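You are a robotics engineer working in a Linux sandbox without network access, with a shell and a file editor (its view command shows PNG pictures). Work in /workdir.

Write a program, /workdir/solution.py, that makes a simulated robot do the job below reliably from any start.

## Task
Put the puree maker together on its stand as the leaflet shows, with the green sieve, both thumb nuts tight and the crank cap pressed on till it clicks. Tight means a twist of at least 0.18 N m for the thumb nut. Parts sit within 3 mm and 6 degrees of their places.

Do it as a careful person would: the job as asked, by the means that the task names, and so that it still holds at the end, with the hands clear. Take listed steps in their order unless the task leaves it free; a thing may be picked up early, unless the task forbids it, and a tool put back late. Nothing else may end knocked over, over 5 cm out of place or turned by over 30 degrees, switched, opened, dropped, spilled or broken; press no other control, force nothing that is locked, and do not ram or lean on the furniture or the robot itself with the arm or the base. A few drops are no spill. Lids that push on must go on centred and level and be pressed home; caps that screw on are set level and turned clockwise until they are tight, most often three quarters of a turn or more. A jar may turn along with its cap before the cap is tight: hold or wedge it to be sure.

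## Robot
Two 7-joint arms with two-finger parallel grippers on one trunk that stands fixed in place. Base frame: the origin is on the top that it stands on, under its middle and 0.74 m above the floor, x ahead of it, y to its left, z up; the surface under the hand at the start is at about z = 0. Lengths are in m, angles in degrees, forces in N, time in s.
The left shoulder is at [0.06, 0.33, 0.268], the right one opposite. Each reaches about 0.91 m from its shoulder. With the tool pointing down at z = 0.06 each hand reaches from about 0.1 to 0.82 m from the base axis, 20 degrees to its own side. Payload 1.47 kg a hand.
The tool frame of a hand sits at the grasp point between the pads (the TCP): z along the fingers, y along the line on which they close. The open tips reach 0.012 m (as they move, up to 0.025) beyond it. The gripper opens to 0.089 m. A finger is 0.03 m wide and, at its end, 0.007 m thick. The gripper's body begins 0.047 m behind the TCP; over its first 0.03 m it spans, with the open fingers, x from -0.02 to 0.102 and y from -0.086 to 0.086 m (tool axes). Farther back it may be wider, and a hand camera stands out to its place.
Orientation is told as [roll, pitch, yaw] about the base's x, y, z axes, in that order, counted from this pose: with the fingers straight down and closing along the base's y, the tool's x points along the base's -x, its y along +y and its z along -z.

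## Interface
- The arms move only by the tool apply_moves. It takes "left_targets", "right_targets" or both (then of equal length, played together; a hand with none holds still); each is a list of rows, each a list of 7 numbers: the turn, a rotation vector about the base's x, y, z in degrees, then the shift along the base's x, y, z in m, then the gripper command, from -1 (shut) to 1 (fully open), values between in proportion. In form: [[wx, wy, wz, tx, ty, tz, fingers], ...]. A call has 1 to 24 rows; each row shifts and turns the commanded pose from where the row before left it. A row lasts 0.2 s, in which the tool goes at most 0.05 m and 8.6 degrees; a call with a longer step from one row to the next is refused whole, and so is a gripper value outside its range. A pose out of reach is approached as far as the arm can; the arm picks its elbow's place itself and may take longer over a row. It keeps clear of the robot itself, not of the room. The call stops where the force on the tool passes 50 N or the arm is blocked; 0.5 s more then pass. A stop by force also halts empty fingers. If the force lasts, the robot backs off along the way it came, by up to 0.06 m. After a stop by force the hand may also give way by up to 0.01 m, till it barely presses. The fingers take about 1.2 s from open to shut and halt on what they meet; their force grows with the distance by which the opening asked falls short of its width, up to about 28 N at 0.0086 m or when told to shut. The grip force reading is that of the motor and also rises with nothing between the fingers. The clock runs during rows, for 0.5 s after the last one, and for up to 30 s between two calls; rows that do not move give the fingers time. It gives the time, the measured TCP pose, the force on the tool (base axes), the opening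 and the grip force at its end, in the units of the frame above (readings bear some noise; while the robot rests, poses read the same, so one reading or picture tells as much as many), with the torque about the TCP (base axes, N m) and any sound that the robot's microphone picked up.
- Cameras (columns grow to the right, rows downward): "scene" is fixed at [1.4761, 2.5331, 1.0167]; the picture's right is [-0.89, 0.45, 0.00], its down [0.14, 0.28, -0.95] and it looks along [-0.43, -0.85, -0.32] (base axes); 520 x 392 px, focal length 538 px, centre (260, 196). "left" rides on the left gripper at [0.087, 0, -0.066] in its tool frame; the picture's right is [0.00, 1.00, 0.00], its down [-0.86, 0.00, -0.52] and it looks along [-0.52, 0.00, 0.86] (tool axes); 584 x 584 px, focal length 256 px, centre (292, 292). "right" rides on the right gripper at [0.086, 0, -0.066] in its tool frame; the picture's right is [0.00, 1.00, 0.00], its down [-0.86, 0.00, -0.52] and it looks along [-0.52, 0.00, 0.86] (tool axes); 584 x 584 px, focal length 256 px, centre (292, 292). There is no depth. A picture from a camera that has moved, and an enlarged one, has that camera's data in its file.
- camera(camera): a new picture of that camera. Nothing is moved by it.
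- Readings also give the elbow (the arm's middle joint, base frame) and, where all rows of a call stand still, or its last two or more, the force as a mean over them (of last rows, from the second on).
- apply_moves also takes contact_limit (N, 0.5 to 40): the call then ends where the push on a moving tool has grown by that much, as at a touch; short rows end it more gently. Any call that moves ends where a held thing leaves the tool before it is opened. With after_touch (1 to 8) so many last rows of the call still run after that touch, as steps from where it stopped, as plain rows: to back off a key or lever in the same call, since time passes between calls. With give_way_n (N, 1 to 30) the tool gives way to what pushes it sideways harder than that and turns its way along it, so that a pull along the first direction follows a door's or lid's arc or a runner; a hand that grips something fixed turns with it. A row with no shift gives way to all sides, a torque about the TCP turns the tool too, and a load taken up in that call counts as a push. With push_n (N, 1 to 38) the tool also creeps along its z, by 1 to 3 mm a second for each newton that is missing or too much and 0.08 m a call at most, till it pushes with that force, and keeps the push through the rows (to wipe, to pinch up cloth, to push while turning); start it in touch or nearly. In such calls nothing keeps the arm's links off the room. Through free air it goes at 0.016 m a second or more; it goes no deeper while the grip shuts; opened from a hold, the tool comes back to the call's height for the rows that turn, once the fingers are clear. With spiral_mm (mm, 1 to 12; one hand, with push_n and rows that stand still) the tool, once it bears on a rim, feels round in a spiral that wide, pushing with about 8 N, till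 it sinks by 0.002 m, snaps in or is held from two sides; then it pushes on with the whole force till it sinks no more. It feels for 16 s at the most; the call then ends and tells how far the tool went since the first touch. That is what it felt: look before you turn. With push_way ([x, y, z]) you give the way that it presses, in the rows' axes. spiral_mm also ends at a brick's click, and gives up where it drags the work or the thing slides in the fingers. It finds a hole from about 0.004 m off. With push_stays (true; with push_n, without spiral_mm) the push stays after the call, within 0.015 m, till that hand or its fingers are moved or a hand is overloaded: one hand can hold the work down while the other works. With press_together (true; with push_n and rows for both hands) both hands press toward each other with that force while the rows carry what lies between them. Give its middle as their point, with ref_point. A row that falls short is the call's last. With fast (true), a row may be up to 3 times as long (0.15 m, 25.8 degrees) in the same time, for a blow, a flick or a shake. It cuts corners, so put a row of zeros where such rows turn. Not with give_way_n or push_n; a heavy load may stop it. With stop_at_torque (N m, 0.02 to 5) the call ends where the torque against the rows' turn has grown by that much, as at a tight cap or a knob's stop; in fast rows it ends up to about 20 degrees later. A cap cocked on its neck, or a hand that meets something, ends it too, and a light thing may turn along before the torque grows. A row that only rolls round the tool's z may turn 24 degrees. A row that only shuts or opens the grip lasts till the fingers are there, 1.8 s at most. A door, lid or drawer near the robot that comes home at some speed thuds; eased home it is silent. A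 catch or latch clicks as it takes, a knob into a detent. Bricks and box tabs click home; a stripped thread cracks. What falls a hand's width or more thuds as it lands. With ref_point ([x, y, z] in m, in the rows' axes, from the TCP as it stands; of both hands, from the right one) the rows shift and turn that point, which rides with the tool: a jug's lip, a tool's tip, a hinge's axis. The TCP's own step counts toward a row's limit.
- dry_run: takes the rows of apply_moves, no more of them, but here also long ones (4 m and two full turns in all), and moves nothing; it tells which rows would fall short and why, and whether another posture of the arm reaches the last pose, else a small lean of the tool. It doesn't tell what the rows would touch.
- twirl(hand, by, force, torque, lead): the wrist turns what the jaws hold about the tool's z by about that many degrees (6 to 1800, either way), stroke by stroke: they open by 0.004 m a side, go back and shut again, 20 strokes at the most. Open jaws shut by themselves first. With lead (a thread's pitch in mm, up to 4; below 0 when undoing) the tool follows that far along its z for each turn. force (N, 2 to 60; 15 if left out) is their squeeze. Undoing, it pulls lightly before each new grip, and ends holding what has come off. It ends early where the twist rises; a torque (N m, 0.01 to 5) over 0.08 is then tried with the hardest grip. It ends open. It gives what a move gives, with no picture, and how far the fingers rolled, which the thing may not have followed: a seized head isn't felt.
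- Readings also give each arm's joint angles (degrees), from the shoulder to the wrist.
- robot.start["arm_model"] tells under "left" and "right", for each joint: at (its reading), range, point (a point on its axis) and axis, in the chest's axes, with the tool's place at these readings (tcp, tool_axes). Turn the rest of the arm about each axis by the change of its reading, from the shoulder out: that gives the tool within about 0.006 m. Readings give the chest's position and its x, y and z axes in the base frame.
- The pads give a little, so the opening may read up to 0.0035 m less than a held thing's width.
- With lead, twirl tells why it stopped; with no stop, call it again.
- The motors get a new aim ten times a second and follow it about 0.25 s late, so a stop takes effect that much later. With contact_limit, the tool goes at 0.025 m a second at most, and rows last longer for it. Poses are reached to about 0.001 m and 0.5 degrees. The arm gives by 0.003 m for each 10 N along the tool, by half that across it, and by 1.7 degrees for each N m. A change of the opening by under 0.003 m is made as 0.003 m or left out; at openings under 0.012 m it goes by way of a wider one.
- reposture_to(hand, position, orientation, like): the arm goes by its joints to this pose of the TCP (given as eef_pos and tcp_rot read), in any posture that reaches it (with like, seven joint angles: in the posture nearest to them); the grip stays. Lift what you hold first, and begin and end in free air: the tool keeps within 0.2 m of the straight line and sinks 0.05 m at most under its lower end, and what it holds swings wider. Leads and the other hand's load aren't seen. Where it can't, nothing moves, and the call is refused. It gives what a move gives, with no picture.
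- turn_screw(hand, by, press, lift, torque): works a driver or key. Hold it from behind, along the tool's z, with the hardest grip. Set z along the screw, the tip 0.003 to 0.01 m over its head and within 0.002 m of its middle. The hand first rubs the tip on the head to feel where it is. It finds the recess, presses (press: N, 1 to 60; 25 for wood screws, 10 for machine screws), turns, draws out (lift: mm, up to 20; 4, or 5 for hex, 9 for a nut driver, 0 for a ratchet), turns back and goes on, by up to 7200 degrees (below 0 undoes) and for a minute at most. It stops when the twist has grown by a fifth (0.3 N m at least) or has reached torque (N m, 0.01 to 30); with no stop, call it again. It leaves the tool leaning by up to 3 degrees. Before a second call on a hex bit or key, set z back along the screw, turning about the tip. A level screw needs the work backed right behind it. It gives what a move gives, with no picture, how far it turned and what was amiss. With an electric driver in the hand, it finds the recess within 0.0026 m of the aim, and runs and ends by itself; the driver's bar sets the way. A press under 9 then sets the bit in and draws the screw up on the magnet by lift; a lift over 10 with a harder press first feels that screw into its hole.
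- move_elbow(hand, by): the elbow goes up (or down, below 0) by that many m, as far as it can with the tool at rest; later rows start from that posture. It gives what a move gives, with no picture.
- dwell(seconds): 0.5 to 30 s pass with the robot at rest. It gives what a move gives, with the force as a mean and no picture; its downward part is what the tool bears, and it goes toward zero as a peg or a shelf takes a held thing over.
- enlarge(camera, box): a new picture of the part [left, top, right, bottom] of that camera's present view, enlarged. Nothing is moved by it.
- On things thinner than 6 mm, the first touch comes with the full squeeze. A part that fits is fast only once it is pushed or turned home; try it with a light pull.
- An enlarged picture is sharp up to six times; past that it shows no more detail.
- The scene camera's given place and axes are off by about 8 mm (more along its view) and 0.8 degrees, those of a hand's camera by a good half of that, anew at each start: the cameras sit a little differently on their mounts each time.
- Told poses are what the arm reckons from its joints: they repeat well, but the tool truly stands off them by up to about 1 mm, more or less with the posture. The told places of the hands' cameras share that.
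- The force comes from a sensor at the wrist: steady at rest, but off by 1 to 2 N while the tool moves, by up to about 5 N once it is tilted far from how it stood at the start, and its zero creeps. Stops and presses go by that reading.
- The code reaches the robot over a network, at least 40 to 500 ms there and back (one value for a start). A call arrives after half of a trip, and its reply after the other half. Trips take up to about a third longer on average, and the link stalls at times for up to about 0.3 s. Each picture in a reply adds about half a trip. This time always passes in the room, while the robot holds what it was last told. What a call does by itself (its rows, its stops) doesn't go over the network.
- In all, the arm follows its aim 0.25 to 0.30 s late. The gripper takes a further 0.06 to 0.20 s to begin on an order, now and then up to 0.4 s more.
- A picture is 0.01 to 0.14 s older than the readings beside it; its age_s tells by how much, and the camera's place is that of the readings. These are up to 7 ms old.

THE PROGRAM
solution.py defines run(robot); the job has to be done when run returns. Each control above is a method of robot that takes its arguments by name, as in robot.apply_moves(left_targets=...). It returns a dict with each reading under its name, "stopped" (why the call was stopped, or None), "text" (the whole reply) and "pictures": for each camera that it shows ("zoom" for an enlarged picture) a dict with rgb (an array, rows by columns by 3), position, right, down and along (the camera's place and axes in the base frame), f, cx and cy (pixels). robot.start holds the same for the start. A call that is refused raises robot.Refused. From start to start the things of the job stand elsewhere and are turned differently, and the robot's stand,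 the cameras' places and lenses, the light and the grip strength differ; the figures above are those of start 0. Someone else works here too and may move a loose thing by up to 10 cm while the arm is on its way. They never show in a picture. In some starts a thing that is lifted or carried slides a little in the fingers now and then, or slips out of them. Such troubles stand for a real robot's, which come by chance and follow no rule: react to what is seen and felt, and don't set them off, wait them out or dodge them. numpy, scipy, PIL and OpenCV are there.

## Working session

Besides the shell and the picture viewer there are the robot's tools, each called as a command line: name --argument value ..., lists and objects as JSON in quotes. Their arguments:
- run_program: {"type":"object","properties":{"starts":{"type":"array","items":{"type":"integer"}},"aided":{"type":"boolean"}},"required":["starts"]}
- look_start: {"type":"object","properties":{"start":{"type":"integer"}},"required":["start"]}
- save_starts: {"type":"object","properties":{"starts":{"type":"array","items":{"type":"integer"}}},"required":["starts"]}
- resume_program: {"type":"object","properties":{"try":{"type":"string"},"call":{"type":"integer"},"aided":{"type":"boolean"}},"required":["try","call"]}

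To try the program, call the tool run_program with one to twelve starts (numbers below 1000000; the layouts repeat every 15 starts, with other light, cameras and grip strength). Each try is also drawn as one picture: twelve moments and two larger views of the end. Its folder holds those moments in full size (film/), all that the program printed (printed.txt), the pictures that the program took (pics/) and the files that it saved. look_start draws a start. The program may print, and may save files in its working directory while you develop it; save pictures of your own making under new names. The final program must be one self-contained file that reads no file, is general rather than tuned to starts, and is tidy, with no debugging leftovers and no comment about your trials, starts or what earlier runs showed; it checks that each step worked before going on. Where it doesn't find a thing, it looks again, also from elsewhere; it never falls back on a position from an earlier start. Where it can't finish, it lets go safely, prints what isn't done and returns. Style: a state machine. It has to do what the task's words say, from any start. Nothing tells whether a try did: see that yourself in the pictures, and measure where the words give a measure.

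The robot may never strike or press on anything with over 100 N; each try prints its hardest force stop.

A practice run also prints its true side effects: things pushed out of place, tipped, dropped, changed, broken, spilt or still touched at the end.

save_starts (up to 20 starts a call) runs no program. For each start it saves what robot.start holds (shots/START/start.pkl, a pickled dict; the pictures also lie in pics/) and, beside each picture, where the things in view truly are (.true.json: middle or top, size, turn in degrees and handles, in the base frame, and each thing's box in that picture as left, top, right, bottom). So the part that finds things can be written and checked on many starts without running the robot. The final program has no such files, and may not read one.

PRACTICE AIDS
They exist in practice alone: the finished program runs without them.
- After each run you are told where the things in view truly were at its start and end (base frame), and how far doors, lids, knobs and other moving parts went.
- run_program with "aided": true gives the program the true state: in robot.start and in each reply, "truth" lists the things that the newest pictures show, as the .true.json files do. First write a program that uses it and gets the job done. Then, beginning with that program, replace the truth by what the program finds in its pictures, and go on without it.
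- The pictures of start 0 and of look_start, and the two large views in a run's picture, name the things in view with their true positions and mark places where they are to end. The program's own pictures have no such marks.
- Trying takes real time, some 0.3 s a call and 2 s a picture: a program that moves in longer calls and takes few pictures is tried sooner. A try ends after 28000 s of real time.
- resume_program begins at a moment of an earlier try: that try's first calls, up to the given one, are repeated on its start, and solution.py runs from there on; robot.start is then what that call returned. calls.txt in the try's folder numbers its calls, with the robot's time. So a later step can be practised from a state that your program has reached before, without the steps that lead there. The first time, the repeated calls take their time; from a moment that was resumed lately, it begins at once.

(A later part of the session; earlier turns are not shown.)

```bash
cd /workdir && cat src/d_view.py src/e_scene.py
```

```text
# ---------------------------------------------------------------- seeing

WOOD = np.array([147.0, 110.0, 74.5], np.float32)
CUBE = np.array([(x, y, z) for x in (0, 1) for y in (0, 1) for z in (0, 1)])
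BALL = np.concatenate([arc(np.cos(a), np.sin(a), rad(np.arange(0, 360, 30))) for a in rad([-60, -30, 0, 30, 60])])
NEARBY = 0.035
PLANAR, ASKEW = (0.01, 0.01, 1e-6, 1e-6, 1e-6, 0.3), (0.004, 0.004, 0.004, 0.1, 0.1, 0.1)
MAST = np.array([(0, 0, z, 0.045) for z in np.arange(0, 0.6, 0.04)])


def ramp(x, zero, one):
    return np.clip((x - zero) / (one - zero), 0, 1)


def tip_depth(width):
    """How far the fingertips reach beyond the TCP at an opening."""
    return np.interp(width, [0, 0.011, 0.027, 0.045, 0.068, 0.089], [0.0247, 0.0253, 0.0252, 0.0238, 0.0197, 0.0124])


@lru_cache(maxsize=64)
def gripper_boxes(width):
    """The fingers and the body as boxes (lowest and highest corner) in the tool frame."""
    w, tip = width / 2, tip_depth(width)
    finger = np.array([[(-0.015, w, -0.05), (0.015, w + 0.007, tip)],
                       [(-0.015, w, -0.05), (0.015, w + 0.013, tip - 0.009)],
                       [(-0.017, w, -0.05), (0.017, w + 0.03, tip - 0.038)],
                       [(-0.02, w, -0.06), (0.02, w + 0.046, tip - 0.052)]])
    body = [[(-0.03, -0.052, -0.085), (0.03, 0.052, -0.047)]]
    return np.concatenate([finger, np.sort(finger * (1, -1, 1), 1), body])


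def told_pose(picture):
    axes = np.c_[picture["right"], picture["down"], picture["along"]]
    return Pose(picture["position"], Rotation.from_matrix(axes).as_matrix())


class View:
    """One picture of a hand camera, with the spheres (x, y, z, radius) that the arms filled then."""

    def __init__(self, picture, hand, limbs):
        self.told = told_pose(picture)
        self.f, self.centre = picture["f"], np.array([picture["cx"], picture["cy"]]) - 0.5
        self.raw = cv2.GaussianBlur(np.asarray(picture["rgb"], np.float32), (0, 0), 0.8)
        self.hand, self.tool, self.width, self.limbs = hand, hand.pose, hand.width, limbs

    @property
    def camera(self):
        return self.told @ self.hand.mount

    def pixels(self, local):
        return self.centre + self.f * local[..., :2] / np.maximum(local[..., 2:], 0.004)

    def project(self, points):
        return self.pixels(self.camera.inverse()(points))

    def sample(self, image, pixels):
        pixels = pixels.astype(np.float32)
        return cv2.remap(image, pixels[..., 0], pixels[..., 1], cv2.INTER_LINEAR)

    def cover(self, mask, points, margin=2):
        """Clear the mask where the convex hull of the points shows."""
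        pixels = self.project(points).clip(-20000, 20000)
        hull = cv2.convexHull(np.round(pixels).astype(np.int32))
        cv2.fillConvexPoly(mask, hull, 0)
        cv2.polylines(mask, [hull], True, 0, 2 * margin)

    def open_part(self):
        """A mask of the pixels that the gripper does not hide."""
        mask = np.ones(self.raw.shape[:2], np.float32)
        for low, high in gripper_boxes(self.width):
            self.cover(mask, self.tool(low + CUBE * (high - low)), 4)
        return mask

    def open_table(self):
        """A mask of the pixels that no part of the robot hides."""
        mask = self.open_part()
        mask[:2], mask[-2:], mask[:, :2], mask[:, -2:] = 0, 0, 0, 0
        for sphere in np.r_[self.limbs, MAST]:
            if self.camera.inverse()(sphere[:3])[2] > sphere[3] + 0.03:
                self.cover(mask, sphere[:3] + sphere[3] * BALL)
        return mask

    @cached_property
    def colours(self):
        """How much each pixel belongs to each class of colour."""
        rgb = self.raw * self.hand.gain
        log, light = np.log(rgb + 8), rgb.mean(2)
        a, b = log[..., 0] - log[..., 1], log[..., 2] - log[..., 1]
        found = {
            "yellow": ramp(b, -0.65, -0.9) * ramp(a, -0.2, -0.05),
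            "red": ramp(a, 0.42, 0.6),
            "green": ramp(a, -0.1, -0.3) * ramp(b, -0.15, -0.23),
            "mint": ramp(a, -0.08, -0.14) * ramp(b, -0.25, -0.17) * ramp(b, 0.1, 0.02) * ramp(light, 45, 62),
            "blue": ramp(b - a, 0.2, 0.4) * ramp(b, 0.05, 0.12)}
        plain = 1 - np.max(list(found.values()), 0)
        warm = ramp(a - b, 0.2, 0.45)
        found["dark"] = plain * np.maximum((1 - warm) * ramp(light, 105, 80), ramp(light, 55, 40))
        found["light"] = plain * (1 - warm) * ramp(light, 80, 105)
        found["wood"] = plain * warm * ramp(light, 40, 55)
        return found

    def edges(self, shape, local, reach, mask):
        """Search across the shape's visible edges, the shape standing at `local` in the camera frame.

        Gives the model points, the edge pixels, their normals, and where an edge was found.
        """
        model, normals, tones, shown = shape.outline(local.inverse().p)
        points, normals = local(model), normals @ local.R.T
        pixels = self.pixels(points)
        along = unit(self.pixels(points + 1e-4 * np.cross(local.R[:, 2], normals)) - pixels)
        across = along[:, ::-1] * (1, -1)
        across *= np.sign(((self.pixels(points + 1e-4 * normals) - pixels) * across).sum(1))[:, None]
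        span = np.clip(reach * self.f / np.median(points[:, 2]), 3, 60)
        steps = np.arange(-span - 1, span + 1.1, 0.5)
        usable = shown & (self.sample(mask, pixels[None])[0] > 0.99)
        lines = pixels[:, None] + across[:, None] * steps[:, None]
        colours = sum(self.sample(self.raw, lines + k * along[:, None]) for k in (-1.5, 0, 1.5)) / 3
        profile = (colours * self.hand.gain * tones[:, None]).sum(2)
        clear = self.sample(mask, lines) > 0.99
        drop = (profile[:, :-4] - profile[:, 4:]) * clear[:, :-4] * clear[:, 4:]
        steps, rows = steps[2:-2], np.arange(len(points))
        best = np.argmax(drop * np.exp(-0.5 * (steps / span) ** 2), 1).clip(1, len(steps) - 2)
        a, b, c = (drop[rows, best + k] for k in (-1, 0, 1))
        offset = steps[best] + 0.5 * np.clip((c - a) / np.maximum(2 * (2 * b - a - c), 1e-6), -1, 1)
        strong = b > np.minimum(5, 1.5 + 0.05 * colours.mean((1, 2)))
        return model[usable], (pixels + across * offset[:, None])[usable], across[usable], strong[usable]


def fit(shape, views, place, spread, reaches):
    """Fit the parameters x of place(x, view), the shape's pose in that view's camera frame.

    They start at 0 with the given spread.  Gives them, and the share of the edges that agree.
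    """
    x, spread = np.zeros(len(spread)), np.array(spread)
    masks = [view.open_part() for view in views]
    for reach in reaches:
        found = [view.edges(shape, place(x, view), reach, mask) for view, mask in zip(views, masks)]
        strong = np.concatenate([edges[3] for edges in found])
        if strong.sum() < 10:
            return x, 0.0
        scale = np.concatenate([np.full(len(edges[0]), place(x, view).p[2] / view.f)
                                for view, edges in zip(views, found)])

        def misses(x):
            return scale * np.concatenate([((view.pixels(place(x, view)(points)) - at) * normals).sum(1)
                                           for view, (points, at, normals, _) in zip(views, found)])

        noise = np.maximum(0.5 * scale, 0.0001)
        for _ in range(4):
            miss = misses(x)
            slope = np.stack([(misses(x + 1e-3 * step) - miss) / 1e-3 for step in np.diag(spread)], 1)
            weight = strong / noise ** 2 / (1 + (miss / np.maximum(noise, reach / 4)) ** 2) ** 2
            weight *= 30 * len(views) / strong.sum()
            x = x - spread * np.linalg.solve(slope.T * weight @ slope + np.eye(len(x)),
                                             slope.T * weight @ miss + x / spread)
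    return x, np.mean(strong & (abs(misses(x)) < 3 * noise + 0.0001))


def nudge(x):
    """The pose given by a shift and a rotation vector."""
    return Pose(x[:3], rotmat(x[3:6]))


def locate(shape, views, guess, spread=PLANAR, reaches=(0.006, 0.003, 0.0015, 0.0007, 0.0005)):
    """A shape's pose near a guess, and the share of its edges that agree."""
    spread = np.array(spread) * (1, 1, 1, 1, 1, 1 if shape.repeat else 1e-6)
    found = []
    for start in (guess @ spin for spin in shape.spins):
        x, quality = fit(shape, views, lambda x, view: view.camera.inverse() @ start @ nudge(x), spread, reaches)
        found.append((start @ nudge(x), quality))
    return max(found, key=lambda item: item[1])


def contrast(shape, views, masks, reach):
    """A function that rates many poses at once by how the shape stands out within `reach` of its edges.

    Poses that sink into the table lose; upright ones win a tie.
    """
    images = [cv2.GaussianBlur(np.dstack([view.raw * view.hand.gain, view.colours[shape.colour] * mask]), (0, 0),
                               reach * view.f / (2 * view.camera.p[2])) for view, mask in zip(views, masks)]

    def rate(p, R):
        total = 0
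        for view, image, mask in zip(views, images, masks):
            origins, turned = view.camera.inverse()(p)[:, None], view.camera.R.T @ R
            points, normals, tones, shown = shape.outline(-(origins @ turned)[:, 0])
            points, normals = points @ np.swapaxes(turned, 1, 2) + origins, normals @ np.swapaxes(turned, 1, 2)
            pixels = view.pixels(points)
            across = unit(view.pixels(points + 1e-4 * normals) - pixels) * reach * view.f / points[..., 2:]
            inner, outer = view.sample(image, pixels - across), view.sample(image, pixels + across)
            steps = np.clip(((inner - outer)[..., :3] * tones).sum(2) / 15, -0.3, 1)
            values = (steps + inner[..., 3] / 2 - outer[..., 3] / 4) * shown * view.sample(mask, pixels)
            total += values.sum(1) / shown.sum(1).clip(len(tones) / 3)
        lowest = (p[:, 2:] + R[:, 2] @ shape.corners[::4].T).min(1)
        return total / len(views) + 20 * np.minimum(0, lowest + 0.003) + 0.03 * R[:, 2, 2]

    return rate


def locate_askew(shape, views, masks, supports):
    """The pose of a shape that lies at any tilt just above one of the given points, or None.

    Many poses are drawn at random, and the best of them climb in ever smaller steps.
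    """
    along = np.cumsum(norm(np.diff(shape.edges[:, :3], axis=0)).clip(0, 0.006))
    few = shape.only(np.searchsorted(along, np.linspace(0, along[-1], 45)))
    centre, random = shape.corners.mean(0), np.random.default_rng(0)
    levers = np.sqrt(2 * (shape.corners.var(0).sum() - shape.corners.var(0)))
    size = 2 + len(supports) // 120, 15000
    R = turn(2, random.uniform(0, 2 * np.pi, size)) @ turn(1, random.normal(0, 1.1, size))
    R = R @ turn(2, random.uniform(0, 2 * np.pi, size))
    p = random.choice(supports, size) + random.normal(centre[2] * UP, 0.012, (*size, 3)) - R @ centre
    scores = np.concatenate(list(map(contrast(few, views, masks, 0.008), p, R)))
    p, R = np.concatenate(p), np.concatenate(R)
    for reach, count in ((0.008, 1500), (0.005, 600), (0.003, 250), (0.0015, 100)):
        best, rate = np.argsort(-scores)[:count], contrast(few, views, masks, reach)
        p, R, scores = p[best], R[best], rate(p[best], R[best])
        for _ in range(50):
            shift, spin = random.normal(0, reach * random.uniform(0.1, 1.2, (count, 1)), (2, count, 3))
            new_R = R @ Rotation.from_rotvec(spin / levers).as_matrix()
            new_p = p + shift + (R - new_R) @ centre
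            better = (new_scores := rate(new_p, new_R)) > scores
            p[better], R[better], scores[better] = new_p[better], new_R[better], new_scores[better]
    fits = [locate(shape, views, Pose(p[i], R[i]), ASKEW) for i in np.argsort(-scores)[:24:3]]
    scores = [quality + rate(pose.p[None], pose.R[None])[0] for pose, quality in fits]
    note("  askew", max(scores), fits[np.argmax(scores)][1], fits[np.argmax(scores)][0](centre), deg(fits[np.argmax(scores)][0].tilt))
    return fits[np.argmax(scores)][0] if max(scores) > 1.1 else None


# ---------------------------------------------------------------- the table

def sheet(across, up):
    """Points in the plane of the leaflet, whose frame lies mid its lower edge with x to the back."""
    across, up = (grid.ravel() for grid in np.meshgrid(across, up))
    return np.c_[0.155 * up, 0.21 * across, 0.265 * up]


LEAFLET_HULL = np.r_[sheet([-1, 1], [0, 1]), slab(0, 0.2, 0.21, 0.0)]
LEAFLET_CLOUD = np.r_[sheet(np.linspace(-1, 1, 22), np.linspace(0, 1, 18)), Solid(slab(0, 0.2, 0.21, 0.01)).border()[0]]


def find_leaflet(views, stand):
    """The pose of the leaflet, which faces the stand, and how well it fits."""
    maps = [(view.colours["light"] - view.colours["wood"]) * view.open_table() for view in views]

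    def best(candidates, inset):
        span = np.linspace(0.05, 0.95, 6)
        inner = np.r_[sheet([inset - 1, 1 - inset], span), sheet(2 * span - 1, [inset, 1 - inset])]
        outer = np.r_[sheet([-inset - 1, 1 + inset], span), sheet(2 * span - 1, [-inset, 1 + inset])]
        points = np.r_[inner, outer * (1, 1, 0) + np.maximum(outer[:, 2:], 0) * UP]
        points = points @ np.swapaxes(turn(2, candidates[:, 2]), 1, 2) + candidates[:, None] * (1, 1, 0)
        seen = sum(view.sample(paper, view.project(points)) for view, paper in zip(views, maps))
        scores = (seen[:, :len(inner)] - seen[:, len(inner):]).mean(1)
        return candidates[scores.argmax()], scores.max()

    way, distance, skew = (grid.ravel() for grid in np.meshgrid(
        rad(np.arange(0, 360, 6)), np.arange(0.12, 0.5, 0.03), rad(np.arange(-48, 49, 8))))
    found, score = best(np.c_[stand.p[:2] + distance[:, None] * np.c_[np.cos(way), np.sin(way)], way + skew], 0.15)
    around = np.stack(np.meshgrid(*[np.arange(-3, 4)] * 3), -1).reshape(-1, 3)
    for step in (0.008, 0.003):
        found, _ = best(found + around * (step, step, 3 * step), 10 * step)
    return Pose.level(*found[:2], 0, found[2]), score


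@dataclass(eq=False)
class Thing:
    """A thing, where it is, and how it lies there; its rest is None while that is in doubt."""
    name: str
    shape: Shape
    rest: Rest
    pose: Pose = None
    mounted: bool = False
    false_spots: list = field(default_factory=list)

    @property
    def hulls(self):
        return [self.pose(solid.corners) for solid in self.shape.solids]

    @property
    def cloud(self):
        return self.pose(self.shape.corners if self.pose.tilt > 0.5 else self.shape.cloud)

    @property
    def skin(self):
        return self.pose(self.shape.skin)

    @property
    def askew(self):
        return self.rest not in self.shape.rests

    @property
    def middle(self):
        return self.pose(self.rest.pose.inverse().p) if self.rest else self.cloud.mean(0)


class Scene:
    """What is known of the things on the table."""

    def __init__(self, feet):
        self.leaflet, self.feet = None, feet
        self.columns = np.concatenate([disc(radius, z, *foot, sides=40) for z in np.arange(0.02, 0.2, 0.03)
                                       for foot, radius in [((0, 0), 0.038)] + [(foot, 0.072) for foot in feet]])
        self.things = [Thing(name, shape, shape.rests[0]) for name, shape in (
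            ("stand", STAND), ("crock", CROCK), ("hopper", HOPPER), ("bowl", BOWL), ("green sieve", SIEVE),
            ("red sieve", COARSE_SIEVE), ("bridge bar", BAR), ("paddle", PADDLE), ("crank", CRANK),
            ("first thumb nut", NUT), ("second thumb nut", NUT), ("crank cap", CAP))]
        self.stand = self.things[0]
        self.stand.mounted = True

    def __getitem__(self, name):
        return next(thing for thing in self.things if thing.name == name)

    def floor(self, points):
        """The height of what is under points: the stand's plate or the table."""
        beyond = np.maximum(0, abs(self.stand.pose.inverse()(points)[..., :2]) - (0.09, 0.04))
        return PLATE_TOP * (norm(beyond) < 0.0255)

    def match(self, shape, rests, views, masks, middle, half, cell=None):
        """The best score, pose and rest of a shape lying within a square about a point.

        Only in a small square is it known from where the views see it, so that its sides count.
        """
        cell, middle, loose = cell or shape.cell, middle * (1, 1, 0), shape is not STAND
        steps = np.arange(-half - shape.radius - 0.03, half + shape.radius + 0.03, cell)
        grid = np.stack(np.broadcast_arrays(middle[0] + steps, middle[1] + steps[:, None], 0), -1)
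        grid[..., 2] = self.floor(grid) if loose else 0
        maps = [view.colours[shape.colour] - view.colours["wood"] - loose * view.colours["mint"] for view in views]
        plans = np.array([view.sample(shown * mask, view.project(grid + shape.level * UP))
                          for view, shown, mask in zip(views, maps, masks)])
        rows, columns = np.nonzero(plans.max(0) > 0.5)
        best = 0.0, Pose(), rests[0]
        if not len(rows):
            return best
        pad = int(shape.radius / cell) + 6
        part = np.s_[max(rows.min() - pad, 0):rows.max() + pad, max(columns.min() - pad, 0):columns.max() + pad]
        allowed = (abs(grid[part] - middle)[..., :2] <= half).all(2)
        eyes = [view.camera.p - middle if half <= NEARBY else 10 * UP for view in views]
        for rest in rests:
            for yaw in shape.yaws(rest, cell):
                pose = Pose.level(0, 0, 0, yaw) @ rest.pose
                scores = allowed * np.mean([
                    cv2.filter2D(plan[part], -1, shape.template(pose, eye, cell), borderType=cv2.BORDER_CONSTANT)
                    for plan, eye in zip(plans, eyes)], 0)
                if scores.max() > best[0]:
                    best = scores.max(), pose.shifted(grid[part].reshape(-1, 3)[scores.argmax()]), rest
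        return best

    def search(self, thing, views, masks, middle=None, half=0.6, least=0.6):
        """Where a thing shows best in the views, or None; by default anywhere below the cameras."""
        shape, found = thing.shape, []
        rests = [thing.rest] if thing.rest else shape.rests
        for view, mask in zip(views, masks):
            mask = mask.copy()
            for spot in thing.false_spots:
                view.cover(mask, spot)
            around = view.camera.p if middle is None else middle
            score, pose, rest = self.match(shape, rests, [view], [mask], around, half)
            if score > 0.45 and half > NEARBY:
                score, pose, rest = self.match(shape, rests, [view], [mask], pose(rest.pose.inverse().p), NEARBY)
            found.append((score, pose, rest, view))
        score, pose, rest, view = max(found, key=lambda item: item[0])
        if score < least:
            return None
        refined, quality = (pose, 0) if rest.tip else locate(shape, [view], pose)
        return refined if quality > 0.5 else pose

    def search_askew(self, thing, views, middle, half):
        """The pose of a thing about a point, whatever it leans or lies on, or None."""
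        if thing.shape in (NUT, CAP):  # Their edges do not tell their tilt.
            return None
        masks = [view.open_table() for view in views]
        for (view, mask), hull in product(zip(views, masks), [self.leaflet(LEAFLET_HULL), *thing.false_spots]):
            view.cover(mask, hull)
        table = np.stack(np.meshgrid(*[np.arange(-half, half, 0.01)] * 2, 0), -1).reshape(-1, 3) + middle * (1, 1, 0)
        points = np.unique(np.r_[table, self.obstacles(but=thing)].round(2), axis=0)
        return locate_askew(thing.shape, views, masks, points[abs(points - middle)[:, :2].max(1) < half])

    def identify(self, thing, views):
        """Tell from close views how a thing lies; False if it is not there."""
        shape, rests = thing.shape, thing.shape.rests
        if found := self.search_askew(thing, views, thing.middle, 0.05):
            centre = shape.skin.mean(0)
            height = found(centre)[2] - self.floor(found(centre))
            rests = [rest for rest in rests
                     if abs(rest.tip - deg(found.tilt)) < 6 and abs(rest.pose(centre)[2] - height) < 0.005]
        score, pose, rest = self.match(shape, rests, views, [view.open_table() for view in views],
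                                       thing.middle, 0.025, shape.cell / 2) if rests else (0, None, None)
        note("  EXAMINE", len(views), score, rest and (rest.tip, rest.roll, pose.p, deg(pose.yaw)))
        if score > 0.55:
            refined, quality = (pose, 0) if rest.tip else locate(shape, views, pose)
            thing.pose, thing.rest = refined if quality > 0.4 else pose, rest
        elif found:
            thing.pose, thing.rest = found, shape.rest(deg(found.tilt), deg(np.arctan2(found.R[2, 1], -found.R[2, 0])))
        return score > 0.55 or found is not None

    def find_stand(self, views):
        """Find the stand and the leaflet, whose side of it is its back; False unless both show."""
        pose = self.search(self.stand, views, [view.open_table() for view in views])
        if pose is None:
            return False
        self.leaflet, score = find_leaflet(views, pose)
        note("leaflet", score)
        self.stand.pose = pose @ Pose.level(0, 0, 0, np.pi * (pose.inverse()(self.leaflet.p)[1] < 0))
        return score > 2

    def update(self, views):
        """Find the things on the table: where they were, else close by, else anywhere; large ones first.

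        Gives those that have turned up or moved.
        """
        masks, moved = [view.open_table() for view in views], []

        def cover(hulls):
            for (view, mask), hull in product(zip(views, masks), hulls):
                view.cover(mask, hull)

        def shows(thing):
            return max(view.sample(mask, view.project(thing.cloud[None])).mean() for view, mask in zip(views, masks))

        cover([self.leaflet(LEAFLET_HULL)])
        cover([hull for thing in self.things if thing.mounted for hull in thing.hulls if hull[:, 2].max() > PLATE_TOP])
        pending = [thing for thing in self.things if not thing.mounted]
        for half in (0.015, 0.13, None):
            for thing in [thing for thing in pending if (thing.pose is None) == (half is None)]:
                before, shape = thing.pose, thing.shape
                if before is None:
                    found = self.search(thing, views, masks)
                else:
                    found = self.search(thing, views, masks, thing.middle, half, 0.6 if shows(thing) > 0.9 else 0.8)
                if found is None:
                    continue
                if before and found.tilt < 0.5:
                    spin = wrap(found.yaw - before.yaw, shape.repeat) if shape.repeat else 0
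                    found = Pose.level(*found.p, before.yaw + spin)
                if before is None or norm(found(shape.cloud) - before(shape.cloud)).max() > 0.012:
                    moved.append(thing)
                thing.pose = found
                pending.remove(thing)
                cover(thing.hulls)
        return moved

    def obstacles(self, but=None):
        """Points on all things but one."""
        skins = [thing.skin for thing in self.things if thing.pose and thing is not but]
        return np.concatenate(skins + [self.leaflet(LEAFLET_CLOUD), self.columns])

    def free_spots(self, thing, count):
        """Poses at the best few places on the table with room all round for a thing and the hand."""
        known = np.array([*self.feet, self.leaflet.p[:2], *(other.pose.p[:2] for other in self.things if other.pose)])
        spots = np.stack(np.meshgrid(np.arange(0, 0.7, 0.02), np.arange(-0.7, 0.7, 0.02)), -1).reshape(-1, 2)
        spots = spots[Delaunay(known).find_simplex(spots) >= 0]
        points = np.r_[self.obstacles(but=thing), self.stand.pose.at_height(0.07)(HOPPER.cloud)]
        room = np.min([cKDTree(points[points[:, 2] > z, :2]).query(spots)[0] - max(thing.shape.radius + 0.025, need)
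                       for z, need in ((-1, 0.05), (0.06, 0.09))], 0)
        reach = np.min([abs(norm(spots - foot) - 0.38) for foot in self.feet], 0)
        merit = 4 * np.minimum(room, 0.03) - reach - 0.3 * norm(spots - self.stand.pose.p[:2])
        chosen = []
        for spot in spots[np.argsort(-merit)][room[np.argsort(-merit)] > -0.015]:
            if len(chosen) < count and all(norm(spot - other) > 0.05 for other in chosen):
                chosen.append(spot)
        return [Pose.level(*spot, 0, yaw) for spot in chosen for yaw in rad(np.arange(0, 360, 45))]
```

```bash
cd /workdir && cat src/f_hand.py src/g_plan.py
```

```text
# ---------------------------------------------------------------- the hands

FULL_OPENING = 0.089
CEILING = 0.305  # Nothing on the table stands nearly as high.
SIDES = {"left": 1, "right": -1}
# Parked, each hand is out at its side and the shoulder's housing points to the back.
PARKED = {"left": rad([-70, 0, 160, 85, 0, 95, 0]), "right": rad([-90, 0, 0, 85, 0, 95, 0])}


class Hand:
    """One arm with its gripper and camera, its latest readings and sound, and the postures that did not work out."""

    def __init__(self, robot, side, team):
        self.robot, self.side, self.team = robot, side, team
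        self.arm = Arm(robot.start["arm_model"][side], robot.start["chest position"])
        self.mount, self.gain, self.stand = Pose(), np.ones(3, np.float32), None
        self.shunned, self.sound = [], None
        self.read(robot.start)
        self.grip = min(1.0, 2 * self.width / FULL_OPENING - 1)
        self.first_picture = robot.start["pictures"][side]
        self.lens = self.pose.inverse() @ told_pose(self.first_picture)

    def read(self, reply):
        side = self.side
        turned = Rotation.from_euler("xyz", reply[side + "_tcp_rot"], degrees=True)
        self.pose = Pose(reply[side + "_eef_pos"], turned.as_matrix() @ TOOL_DOWN)
        self.q = rad(reply[side + "_joint angles"]) * self.arm.sign
        self.force, self.width = np.array(reply[side + "_contact_force"]), reply[side + "_width"]
        self.reply, self.sound = reply, reply.get("heard") or self.sound

    def call(self, control, **arguments):
        """Run a control of the robot; True unless it was stopped."""
        self.read(getattr(self.robot, control)(**arguments))
        return not self.reply["stopped"]

    def rows(self, path, step):
        rows, here = [], self.pose
        for goal in path:
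            shift, spin = goal.p - here.p, deg(rotvec(goal.R @ here.R.T))
            count = int(max(1, np.ceil(norm(shift) / step), np.ceil(norm(spin) / 8)))
            rows += [np.r_[spin / count, shift / count, self.grip].tolist()] * count
            here = goal
        return rows

    def play(self, rows, **options):
        return all(self.call("apply_moves", **{self.side + "_targets": rows[i:i + 24]}, **options)
                   for i in range(0, len(rows), 24))

    def move(self, *path, step=0.04, **options):
        """Follow a path of poses; True if the hand got to its end."""
        return self.play(self.rows(path, step), **options) and self.near(path[-1], 0.004, 2.5)

    def stay(self, count=1, **options):
        return self.play([[0, 0, 0, 0, 0, 0, self.grip]] * count, **options)

    def can_follow(self, *path):
        rows = [[*deg(rotvec(b.R @ a.R.T)).tolist(), *(b.p - a.p).tolist(), self.grip]
                for a, b in zip((self.pose, *path), path)]
        try:
            return "fall short" not in self.robot.dry_run(**{self.side + "_targets": rows})["text"]
        except self.robot.Refused:
            return False

    def touch(self, goal, gently=False):
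        """Go slowly toward a pose; True if something was met on the way."""
        step, force = (0.002, 3) if gently else (0.04, 5)
        return not self.play(self.rows([goal], step), contact_limit=force)

    def near(self, goal, distance, angle):
        return norm(goal.p - self.pose.p) < distance and norm(rotvec(goal.R @ self.pose.R.T)) < rad(angle)

    def set_opening(self, width):
        self.grip = float(np.clip(2 * width / FULL_OPENING - 1, -1, 1))
        self.stay()

    def reposture(self, q):
        """Go by the joints to a posture, by way of upright ones if the arm would dip; False if that fails."""
        def upright(q):
            return np.array([q[0], 0, q[2], rad(85), 0, rad(95), q[6]])

        def lowest(stops):
            return min(CEILING, *(self.arm.lowest(np.linspace(a, b, 25)) for a, b in zip(stops, stops[1:])))

        stops = max(([self.q, *vias, q] for vias in (
            [], [upright(q)], [upright(self.q)], [upright(self.q), upright(q)])), key=lowest)
        note("  reposture", self.side, len(stops), lowest(stops), deg(self.q).round(), deg(q).round()) if lowest(stops) < CEILING else None
        return all(self.swing_to(stop) for stop in stops[1:])

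    def swing_to(self, q):
        """Turn the joints evenly to a posture, in legs that keep the tool near a straight line."""
        track = self.arm.forward(np.linspace(self.q, q, 25))[2]
        legs = int(np.ceil(np.sqrt(norm(track - np.linspace(track[0], track[-1], 25)).max() / 0.1)))
        for via in np.linspace(self.q, q, legs + 1)[1:]:
            path = [self.arm.tool(joints) for joints in np.linspace(self.q, via, 9)[1:]]
            try:
                done = self.call("reposture_to", hand=self.side, position=path[-1].p.tolist(),
                                 orientation=Rotation.from_matrix(path[-1].R @ TOOL_DOWN).as_euler("xyz", True).tolist(),
                                 like=deg(via * self.arm.sign).tolist())
            except self.robot.Refused:
                done = self.can_follow(*path) and self.move(*path)
                note("  BY ROWS", done, deg(self.q - via).round())
            if not done:
                return False
        return True

    def balance(self, views):
        """Set the camera's colour gain by the wood of the table."""
        table = np.stack(np.meshgrid(np.arange(0.1, 0.5, 0.01), np.arange(-0.4, 0.4, 0.01), 0), -1).reshape(1, -1, 3)
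        rgb = np.concatenate([view.sample(view.raw, view.project(table))[0] for view in views])
        self.gain = WOOD / np.median(rgb[(rgb[:, 0] > 1.08 * rgb[:, 1]) & (rgb[:, 1] > 1.08 * rgb[:, 2])], 0)

    def frame(self, points, margin):
        """The square part of the camera's picture that shows the points."""
        picture = self.first_picture
        local = (self.pose @ self.lens @ self.mount).inverse()(points)
        scale, size = picture["f"] / np.maximum(local[:, 2:], 0.02), len(picture["rgb"])
        pixels = (picture["cx"], picture["cy"]) + scale * local[:, :2]
        low, high = (pixels - scale * margin).min(0).clip(0, size), (pixels + scale * margin).max(0).clip(0, size)
        width = int(np.clip((high - low).max(), size / 6 + 1, size))
        left, top = np.clip((low + high - width) / 2, 0, size - width).astype(int).tolist()
        return [left, top, left + width, top + width]

    def look(self, points=None, margin=0.008):
        """A view of the hand's camera, enlarged on the points if some are given."""
        if points is None:
            picture = self.robot.camera(camera=self.side)["pictures"][self.side]
        else:
            picture = self.robot.enlarge(camera=self.side, box=self.frame(points, margin))["pictures"]["zoom"]
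        self.pose = told_pose(picture) @ self.lens.inverse()
        return View(picture, self, np.concatenate([hand.arm.limbs(hand.q) for hand in self.team]))


# ---------------------------------------------------------------- planning

ALOFT, HOVER, LIFT, BACK_OFF = 0.36, 0.09, 0.03, 0.06
ROUND = tuple(range(0, 360, 15))
LIKENESS = (1, 1, 1, 1, 1, 1, 0.3)  # How much each joint counts when postures are compared.
BULK = np.array([[(0.03, -0.016, 0), (0.103, 0.016, -0.053)],
                 [(-0.056, -0.045, 0), (0.0, 0.045, -0.078)],
                 [(-0.05, -0.055, 0), (0.05, 0.055, -0.15)]])


@dataclass
class Grasp:
    """The tool's pose in a part's frame, the width that the fingers read there, and a cost.

    A rough grasp is taken without measuring, and only serves to lay the part down again.
    """
    tool: Pose
    width: float
    cost: float
    rough: bool = False

    @property
    def opening(self):
        return self.width + 0.018


def rim_grasps(radius, z, slope, ways, leans=(0,)):
    """Grasps on a sloping wall, with the fingertips at that radius and height."""
    wall = Pose((radius, 0, z), turn(1, rad(slope)))
    return [Grasp(Pose(R=turn(2, rad(way))) @ wall @ Pose(R=turn(0, rad(lean)))
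                  @ tool_at(tip_depth(0.005) * UP, rad(side)), 0.005, abs(lean) / 10)
            for way in ways for side in (90, -90) for lean in leans]


def pinch_grasps(width, z, yaws, offsets=(0,), leans=(0,)):
    """Grasps from above with the fingertips at height z, leaning about the closing line."""
    return [Grasp(Pose((x, 0, z + 0.015 * abs(np.sin(rad(lean)))), turn(2, rad(yaw)) @ turn(1, rad(lean)))
                  @ tool_at(tip_depth(width) * UP, 0), width, abs(lean) / 10)
            for yaw in yaws for x in offsets for lean in leans]


def fallen_grasps(rest, waist):
    """Grasps that close along the line about which a part has tipped over, the pads just clear of the table.

    They lean so that they still reach down when the part is turned back.
    """
    x, z, width = waist
    grip = rest.pose((x, 0, z))
    return [Grasp(rest.pose.inverse() @ Pose(grip, turn(1, lean)) @ tool_at((
        min(0, (grip[2] - 0.0015 - 0.005 * np.cos(lean)) / np.sin(lean) - 0.015), 0,
        tip_depth(width) - 0.005), yaw), width, 0, rough=True) for lean, yaw in rad([(30, 180), (60, 0)])]


def any_grasps(thing):
    """Grasps from all sides on any narrow bit of a part, however it lies."""
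    skin, tip = thing.skin, tip_depth(0.02) * UP
    middle = Pose((skin.min(0) + skin.max(0)) * (0.5, 0.5, 0) + max(0, skin[:, 2].min() - PLATE_TOP) * UP)
    for z in (0.002, PLATE_TOP + 0.002, 0.036):
        for grasp in pinch_grasps(0.02, z, ROUND, np.arange(-0.042, 0.043, 0.007), range(-60, 31, 15)):
            tool = middle @ grasp.tool
            x, y, depth = (tool.inverse()(skin) - tip).T
            between, beside = y[(abs(x) < 0.011) & (depth < -0.005)], y[(abs(x) < 0.02) & (depth < 0.003)]
            if len(between) > 0.15 * len(skin) and np.ptp(beside) < min(np.ptp(between) + 0.004, 0.034):
                tool, width = tool @ Pose((0, (beside.min() + beside.max()) / 2, 0)), np.ptp(beside)
                if clearance(tool, width + 0.018, skin) > 0.004:
                    yield Grasp(thing.pose.inverse() @ tool, width, grasp.cost, rough=True)


@dataclass
class Step:
    """How one part is taken and where it belongs.

    x, z and yaws (degrees) give its place on the stand.  It can first touch at the height `entry`
    above that place, and slides down by itself to the height `rest`.
    The spare grasps only serve to take it out of a tight spot; a step without yaws does only that.
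    If it has fallen over it is taken by its waist (x, z and width) and turned back by so many degrees at a time.
    """
    name: str
    x: float
    z: float
    yaws: tuple
    entry: float
    rest: float
    grasps: list
    spare: list
    waist: tuple = None
    back: float = 90

    def places(self, stand):
        return [stand @ Pose.level(self.x, 0, self.z, yaw) for yaw in rad(self.yaws)]


LEANS = (-24, -13, 13, 24)
ANY_LEAN = (0, *LEANS)
FLATS = np.arange(16) * 22.5
BETWEEN_EARS, BESIDE_EARS = (75, 90, 105, 255, 270, 285), (45, 60, 120, 135, 225, 240, 300, 315)
STEPS = [
    Step("bowl", 0, 0.012, ROUND, 0.008, 0,
         rim_grasps(0.0458, 0.034, 9, ROUND), rim_grasps(0.0458, 0.034, 9, ROUND, (-18, 18))),
    Step("hopper", 0, 0.0675, (0, 180), 0.032, 0,
         rim_grasps(0.053, 0.0345, 29, BETWEEN_EARS), rim_grasps(0.053, 0.0345, 29, BESIDE_EARS)),
    Step("green sieve", 0, 0.0705, ROUND, 0.014, 0, pinch_grasps(0.013, 0.005, ROUND, leans=ANY_LEAN), []),
    Step("paddle", 0, 0.0735, (0, 120, 240), 0.016, 0,
         pinch_grasps(0.011, 0.036, ROUND, leans=ANY_LEAN), [], (0, 0.058, 0.011)),
    Step("bridge bar", 0, 0.1175, (0, 180), 0.045, 0,
         pinch_grasps(0.016, 0.0015, (0, 180), (-0.031, 0.031)),
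         pinch_grasps(0.016, 0.0015, (0, 180), (-0.031, 0.031), LEANS)
         + pinch_grasps(0.016, 0.0015, (0, 180), (-0.055, 0.055), ANY_LEAN), (-0.037, 0.0035, 0.016), 120),
    *(Step(which + " thumb nut", x, 0.1255, ROUND, 0.018, 0.0075,
           pinch_grasps(0.0275, 0.004, FLATS), pinch_grasps(0.0275, 0.004, FLATS, leans=LEANS), (0, 0.009, 0.0275))
      for which, x in zip(("first", "second"), ENDS)),
    Step("crank", 0, 0.1375, (-60,), 0.025, 0,
         pinch_grasps(0.0245, 0.002, (0, 180)),
         pinch_grasps(0.0245, 0.002, (0, 180), leans=LEANS) + pinch_grasps(0.02, 0.018, ROUND, (0.052,), ANY_LEAN),
         (0.052, 0.031, 0.02)),
    Step("crank cap", 0, 0.1495, ROUND, 0.013, 0.005,
         pinch_grasps(0.023, 0.004, ROUND), pinch_grasps(0.023, 0.004, ROUND, leans=LEANS), (0, 0.009, 0.023))]


def hand_boxes(width):
    """The hand and all that lies behind it, as boxes in the tool frame."""
    boxes = np.concatenate([gripper_boxes(width), BULK])
    boxes[:, 0, 2] = -0.3
    return boxes


def clearance(tool, width, points):
    """The least distance from the hand to points it could touch."""
    boxes = hand_boxes(width)
    lowest = tool(boxes[0, 1] * (CUBE * (2, 2, 0) - (1, 1, -1)))[:, 2].min()
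    points = points[(points[:, 2] > lowest - 0.001) & (norm(points[:, :2] - tool.p[:2]) < 0.25)]
    local = tool.inverse()(points).T
    x, y, z = (np.maximum(0, np.maximum(low[:, None] - along, along - high[:, None]))
               for along, low, high in zip(local, boxes[:, 0].T, boxes[:, 1].T))
    return np.sqrt((x * x + y * y + z * z).min(initial=0.01))


def crowding(tool, width, points):
    """A cost for little room round the hand, infinite where it would not fit."""
    room = clearance(tool, width, points)
    return np.inf if room < 0.003 else 16 * max(0, 1 - room / 0.018) ** 3


def hidden(thing, eye, points):
    """The share of a thing that others, given by points on them, hide from an eye."""
    targets = thing.cloud[::len(thing.cloud) // 10, None]
    points = points[(points[:, 2] > 0.03) & (norm(points[:, :2] - thing.middle[:2]) < 0.15)]
    offsets, rays = points - targets, unit(eye - targets)
    along = (offsets * rays).sum(2, keepdims=True).clip(0.01)
    return np.mean((norm(offsets - along * rays) < 0.006).any(1))


def posture_for(hand, pose, like=None):
    """The best joint angles for a pose and their cost; near the given ones, if any."""
    arm = hand.arm
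    q = arm.postures(pose)
    q = q[abs(q[:, 4]) < rad(100)]
    if not len(q):
        return None, np.inf
    elbow, wrist = arm.forward(q)[:2]
    cost = arm.strain(q) + 30 * np.maximum(0, 0.33 - elbow[:, 2])
    limbs = np.r_[np.linspace(elbow, wrist, 6), np.linspace(wrist, pose((0, 0, -0.25)), 3)][..., :2]
    for column, radius in (((0, 0), 0.08), (arm.shoulder[:2] * (1, -1), 0.13)):
        cost += 10 * np.maximum(0, 1 - (norm(limbs - column).min(0) - radius) / 0.05) ** 2
    wrist_line = pose(np.linspace(-0.06, -0.3, 9)[:, None] * UP)
    cost += 10 * ramp(norm(wrist_line - arm.shoulder * (1, -1, 1)).min(), 0.195, 0.17) ** 2
    if like is not None:
        cost += (np.maximum(0, abs(q - like) - rad([15, 60, 15, 70, 30, 60, 20])) ** 2).sum(1) * 4
    return q[cost.argmin()], cost.min()


def aloft(hand, pose):
    """A pose high above the given one, drawn in or out to where the arm is at ease."""
    out = (pose.p - hand.arm.shoulder) * (1, 1, 0)
    return pose.shifted(unit(out) * min(0, 0.6 - norm(out))).at_height(ALOFT)


def backed(tool, distance):
    return tool.shifted(-distance * tool.R[:, 2])


@dataclass
class Plan:
    """A hand, its grasp, the part's goal (aside, or on the stand), and the postures on the way."""
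    cost: float
    hand: Hand
    grasp: Grasp
    goal: Pose
    aside: bool
    pick: np.ndarray
    place: np.ndarray
    stage: np.ndarray = None


class Planner:
    """Finds the best way to bring a part to its place, or else a step nearer to it."""

    def __init__(self, step, scene, hands):
        self.step, self.scene, self.hands, self.thing = step, scene, hands, scene[step.name]
        self.points, self.known = scene.obstacles(but=self.thing), {}
        self.tree = cKDTree(self.points)

    def best(self):
        """The best plan, or None; the more roundabout kinds are only tried where there is no easy one."""
        step, skin = self.step, self.thing.skin
        if self.thing.askew:
            grasps = [replace(grasp, rough=True) for grasp in step.grasps + step.spare]
            return self.first_of(self.settings_aside(grasps)) or self.first_of(self.shiftings())
        half_on_plate = np.mean(skin[:, 2] < self.scene.floor(skin) - 0.003) > 0.07
        if half_on_plate and (plan := self.first_of(self.shiftings())):
            return plan
        if self.thing.rest.tip:
            direct, roundabout = list(self.rightings()), self.shiftings()
        else:
            direct = [plan for hand in self.hands for plan in self.plans(
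                hand, step.grasps, [(place, 0) for place in step.places(hand.stand)], False)]
            roundabout = self.settings_aside(step.grasps + step.spare)
        return self.first_of(plan for plan in direct if plan.cost < 7) or self.first_of(chain(direct, roundabout))

    def first_of(self, plans):
        """The cheapest of the plans whose grasp can be reached from high above."""
        for plan in sorted(plans, key=lambda plan: plan.cost):
            hover = backed(self.thing.pose @ plan.grasp.tool, HOVER)
            stage = aloft(plan.hand, hover)
            plan.stage, cost = posture_for(plan.hand, stage, plan.pick)
            if cost < 20 and all(clearance(hover.toward(stage, share), plan.grasp.opening, self.points) > 0.003
                                 for share in np.linspace(0, 1, 8)):
                return plan
        return None

    def rate(self, hand, part, grasp, rise):
        """The posture for a grasp on the part in some pose, and its cost."""
        tool = part @ grasp.tool
        key = (hand.side, *np.round(tool.p, 3), *np.round(tool.R, 2).ravel())
            corners = tool(np.concatenate([low + CUBE * (high - low) for low, high in hand_boxes(grasp.opening)]))
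            sunk = grasp.rough and (corners[:, 2] < self.scene.floor(corners) - 0.001).any()
            room = np.inf if sunk else crowding(tool, grasp.opening, self.points)
            q, cost = posture_for(hand, tool) if room < np.inf else (None, np.inf)
            if q is not None:
                cost += room + posture_for(hand, backed(tool, HOVER).shifted(rise * UP), q)[1] / 2
                cost += sum(5 * ramp(deg(abs(q - other) * LIKENESS).max(), 40, 10) for other in hand.shunned)
                if grasp.rough:
                    forearm = hand.arm.limbs(q)[13:-3]
                    gap = (self.tree.query(forearm[:, :3])[0] - forearm[:, 3]).min()
                    cost += 10 * ramp(gap, 0.07, 0.045) if gap > 0.045 else np.inf
            self.known[key] = q, cost

    def picks(self, hand, grasps):
        for grasp in grasps:
            q, cost = self.rate(hand, self.thing.pose, grasp, 0.08)
            if cost < np.inf:
                eye = backed(self.thing.pose @ grasp.tool, HOVER)(hand.lens.p)
                yield cost + grasp.cost + 12 * hidden(self.thing, eye, self.points), q, grasp

    def plans(self, hand, grasps, goals, aside=True):
        """Plans with the best of the grasps, for goals given with the cost of what is left to do from there."""
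        for pick_cost, pick, grasp in sorted(self.picks(hand, grasps), key=lambda item: item[0])[:8 if aside else 40]:
            for goal, cost in goals:
                place, place_cost = self.rate(hand, goal, grasp, 0)
                if cost + place_cost < np.inf:
                    cost += pick_cost + place_cost + 0.15 * abs(place - pick).sum()
                    yield Plan(cost, hand, grasp, goal, aside, pick, place)

    def settings_aside(self, grasps):
        """Plans that stand the part in the open."""
        spots = [(spot, 5) for spot in self.scene.free_spots(self.thing, 6)]
        for hand in self.hands:
            yield from self.plans(hand, grasps, spots)

    def open_ground(self, back):
        """Free places for the part, turned back by so many degrees, and the cost of righting it from there."""
        rest, waist = self.thing.rest, self.step.waist
        after = self.thing.shape.rest(rest.tip - back, rest.roll)
        then = list(product(self.hands, fallen_grasps(after, waist))) if after.tip > 70 and waist else ()
        goals = [spot @ after.pose for spot in self.scene.free_spots(self.thing, 12)]
        return [(goal, min((6 + self.rate(hand, goal, grasp, 0.08)[1] for hand, grasp in then), default=0)
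                 + 6 * (after.tip == 180)) for goal in goals]

    def rightings(self):
        """Plans that turn a fallen part back, onto its side or so far that it drops upright."""
        rest, goals = self.thing.rest, self.open_ground(self.step.back)
        rolls = [Pose(R=turn(2, roll)) for roll in rad(FLATS if rest.tip == 180 else [0])]
        for hand, grasp, roll in product(self.hands, fallen_grasps(rest, self.step.waist), rolls):
            drops = [(goal.shifted(0.015 * UP) @ roll.inverse(), cost) for goal, cost in goals]
            yield from self.plans(hand, [replace(grasp, tool=roll @ grasp.tool)], drops)

    def shiftings(self):
        """Plans that take the part anyhow and lay it in the open as it lies."""
        grasps, goals = list(any_grasps(self.thing)), self.open_ground(0)
        for hand in self.hands:
            yield from self.plans(hand, grasps, goals)


def early_steps(scene, hands):
    """Steps that set aside the parts which, even if a little nearer to the stand, would get hard to take."""
    def cost(step, scene):
        plan = Planner(step, scene, hands).best()
        return plan.cost if plan else 100

    later, steps = copy(scene), []
    later.things = [copy(thing) for thing in scene.things]
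    for step in STEPS:
        aside, thing = replace(step, yaws=()), later[step.name]
        if thing.pose:
            thing.pose = thing.pose.shifted(0.008 * unit(scene.stand.pose.p - thing.pose.p))
            if (delayed := cost(step, later)) > 9 and cost(aside, scene) < delayed - 1.5:
                steps.append(aside)
        thing.pose = step.places(scene.stand.pose)[0]
    return steps


def carry_paths(plan, start, end, held, shape, points):
    """Ways for the tool from above start to above end that keep hand and part clear, low ones first."""
    shares, levels = np.linspace(0, 1, 49), np.arange(LIFT, 0.33, 0.02)
    _, _, swept, frames = plan.hand.arm.forward(plan.pick + shares[:, None] * (plan.place - plan.pick))
    swing = np.unwrap([Pose(R=frame @ frames[0].T).yaw for frame in frames])[-1]
    swing += wrap(Pose(R=end.R @ start.R.T).yaw - swing)
    line = start.p + shares[:, None] * (end.p - start.p)
    bow = swept - swept[0] - shares[:, None] * (swept[-1] - swept[0])
    under = start.p[2] - (start @ held).p[2]
    trees = [cKDTree(points[points[:, 2] > level - 0.02, :2]) for level in levels]

    def least_height(tool):
        margin = min(0.02, *(0.008 + 0.3 * norm((tool.p - other.p)[:2]) for other in (start, end)))
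        part = (tool @ held)(shape.cloud)[:, :2]
        return next((z for z, tree in zip(levels + under, trees) if tree.query(part)[0].min() > margin
                     and clearance(tool.at_height(z), plan.grasp.width, points) > margin), ALOFT)

    ways = []
    for way, turns in product((line + bow, line), (shares, ramp(shares, 0.4, 1), ramp(shares, 0, 0.6))):
        tools = [Pose(p, turn(2, swing * share) @ start.R) for p, share in zip(way, turns)]
        need = np.array([least_height(tool) for tool in tools])
        need[[0, -1]] = np.maximum(need[[0, -1]], (start.p[2], end.p[2]))
        need = np.array([need[max(i - 4, 0):i + 5].max() for i in range(0, len(tools), 4)])
        ways.append((np.minimum(np.maximum.accumulate(need), np.maximum.accumulate(need[::-1])[::-1]), tools[::4]))
    ways.sort(key=lambda way: round(way[0].mean() + way[0].max(), 2))
    for floor, (heights, tools) in product((0, 0.14, 0.24), ways):
        yield [tool.at_height(max(z, floor)) for tool, z in zip(tools, heights)]


def viewpoints(thing, scene, hands):
    """Hands and postures for a slanting look at a thing from up to three sides."""
    points, choices = scene.obstacles(but=thing), []
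    for hand, way, spin in product(hands, rad(ROUND[::2]), rad([0, -40, 40])):
        tool = tool_at((*thing.middle[:2] - 0.14 * np.array([np.cos(way), np.sin(way)]), ALOFT), way + spin)
        q, cost = posture_for(hand, tool)
        if cost < 10:
            choices.append((cost + abs(spin) + 30 * hidden(thing, tool(hand.lens.p), points), way, hand, q))
    choices.sort(key=lambda choice: choice[0])
    chosen = []
    for apart, (cost, way, hand, q) in product(rad([80, 50]), choices):
        if len(chosen) < 3 and cost < choices[0][0] + 12 and all(abs(wrap(way - other[0])) > apart for other in chosen):
            chosen.append((way, hand, q))
    return sorted(((hand, q) for _, hand, q in chosen), key=lambda choice: choice[0].side)
```

```bash
cd /workdir; cat t_dev.py t_drop2.py; grep -n -i "force\|blocked" runs/027_start146/log.txt | grep -i "stop" | cut -c1-260 | head -20
```

```text
import pickle as _pk, os as _os
_LOG=open('log.txt','w'); _N=[0]; _JOB=[None]; _T=[0]
def _fmt(a):
    if isinstance(a,np.ndarray): return '['+' '.join(_fmt(x) for x in a.ravel().tolist())+']'
    if isinstance(a,(float,np.floating)): return f'{a:.4f}' if 0<abs(a)<0.1 and abs(a*1e4-round(a*1e4))<1e-6 else f'{a:.1f}' if abs(a)>1 else f'{a:.2f}'
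    if isinstance(a,(list,tuple)): return '('+', '.join(_fmt(x) for x in a)+')'
    return str(a)
def note(*a):
    a=['touched' if isinstance(x,str) and 'as much as was asked' in x else x for x in a]
    print(f'{_T[0]:.0f}s c{_C[0]} v{_N[0]}',*[_fmt(x) for x in a],file=_LOG,flush=True)
_C=[0]
class _Proxy:
    def __init__(s,r): s._r=r; s.start=r.start; s.Refused=r.Refused; s.truth=None
    def __getattr__(s,n):
        f=getattr(s._r,n)
        def g(**k):
            _C[0]+=1
            try: r=f(**k)
            except s.Refused as e: note('REFUSED',n,str(e)[:200]); raise
            if 't' in r: _T[0]=r['t']
            if 'truth' in r: s.truth=r['truth']
            if r.get('pictures'): s.pic=next(iter(r['pictures'].values()))
            extra={k:v for k,v in r.items() if not k.startswith(('left_','right_','chest','stopped')) and 'joints allow' not in k and 'stops so far' not in k and 'hardest press' not in k and 'times; it' not in k and k not in('t','text','stopped','pictures','truth','taken')}
            if n not in('dry_run',) and (extra or (r.get('stopped') and 'as much as was asked' not in r['stopped'])): note('   *',n,(r.get('stopped') or '')[:140],str(extra)[:260])
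            if n=='dry_run' and 'short' in r['text']: note('   * dry',r['text'][:160])
            return r
        return g
_look=Hand.look
def _look2(self,points=None,margin=0.008):
    v=_look(self,points,margin); _N[0]+=1; j=_JOB[0]
    _os.makedirs('v',exist_ok=True); pic=dict(self.robot.pic); cv2.imwrite(f'v/{_N[0]:03d}.png',pic.pop('rgb')[...,::-1])
    P=lambda p:None if p is None else (p.p,p.R)
    import sys; fn=[sys._getframe(i).f_code.co_name for i in(1,2)]
    _pk.dump(dict(pic=pic,side=self.side,tool=P(self.pose),width=self.width,limbs=v.limbs,mount=P(self.mount),gain=self.gain,stand=P(self.stand),truth=self.robot.truth,fn=fn,
        step=j.todo[0].name if j.todo else None,held=P(j.held),things={t.name:(P(t.pose),0) for t in j.scene.things},leaflet=P(j.scene.leaflet),goal=P(j.plan.goal) if j.plan else None),open(f'v/{_N[0]:03d}.pkl','wb'))
    return v
Hand.look=_look2
def run(robot):
    _JOB[0]=Job(_Proxy(robot))
    _JOB[0].run(); note('end')
_rng=np.random.default_rng(int(_os.getpid())+7); _done=set(); _pend=[None]; _watch=[0]
_names=[s.name for s in STEPS]
_which=set(_rng.choice(_names[:4],2,replace=False))|{'bridge bar','crank','crank cap'}|set(_rng.choice(_names[5:7],int(_rng.uniform()<.5)))
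NM={'green sieve':'fine sieve','first thumb nut':'thumb nut','second thumb nut':'thumb nut','bowl':'puree bowl','hopper':'puree hopper','paddle':'puree paddle','crank':'puree crank'}
_carry=Job.carry
def _carry2(j):
    if j.step.name in _which and j.step.name not in _done and not j.plan.aside:
        _done.add(j.step.name); u=_rng.uniform()
        _pend[0]=(0.03,_rng.uniform(.35,1)) if u<.65 else (0.03,1) if u<.82 else (0.02,1)
    return _carry(j)
Job.carry=_carry2
_move=Hand.move
def _move2(h,*path,step=0.04,**k):
    if not(_pend[0] and step==_pend[0][0]): return _move(h,*path,step=step,**k)
    f=_pend[0][1]; _pend[0]=None; j=_JOB[0]; rows=h.rows(path,step); n=int(f*len(rows))
    h.grip=float(2*(h.width+.02)/FULL_OPENING-1)
    tail=[r[:6]+[h.grip] for r in (rows[n:]+[[0]*7]*3)[:3]]
    h.play(rows[:n]+tail); h.stay(3); _watch[0]=6
    note('DROPPED',j.step.name,'low' if step==.02 else f,'at',h.stand.inverse()((h.pose@j.held).p)); return False
Hand.move=_move2
_lk=Hand.look
def _lk2(h,*a,**k):
    v=_lk(h,*a,**k); j=_JOB[0]
    if _watch[0]:
        T=[t for t in j.robot.truth or [] if t['name']==NM.get(j.step.name,j.step.name)]; _watch[0]-=1
        if T: _watch[0]=0; note('  TRUTH',[(h.stand.inverse()(t['centre']),t['tilt']) for t in T])
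    return v
Hand.look=_lk2
_ex=Job.examine
def _ex2(j):
    _watch[0]=3; return _ex(j)
Job.examine=_ex2
222:1244s c604 v128    * reposture_to stopped (right hand): the force on the tool passed its limit at 62 N (the readings are from after the stop); the commanded pose is now the m {}
224:1256s c611 v128    * reposture_to stopped (right hand): the force on the tool passed its limit at 80 N (the readings are from after the stop); the commanded pose is now the m {}
```

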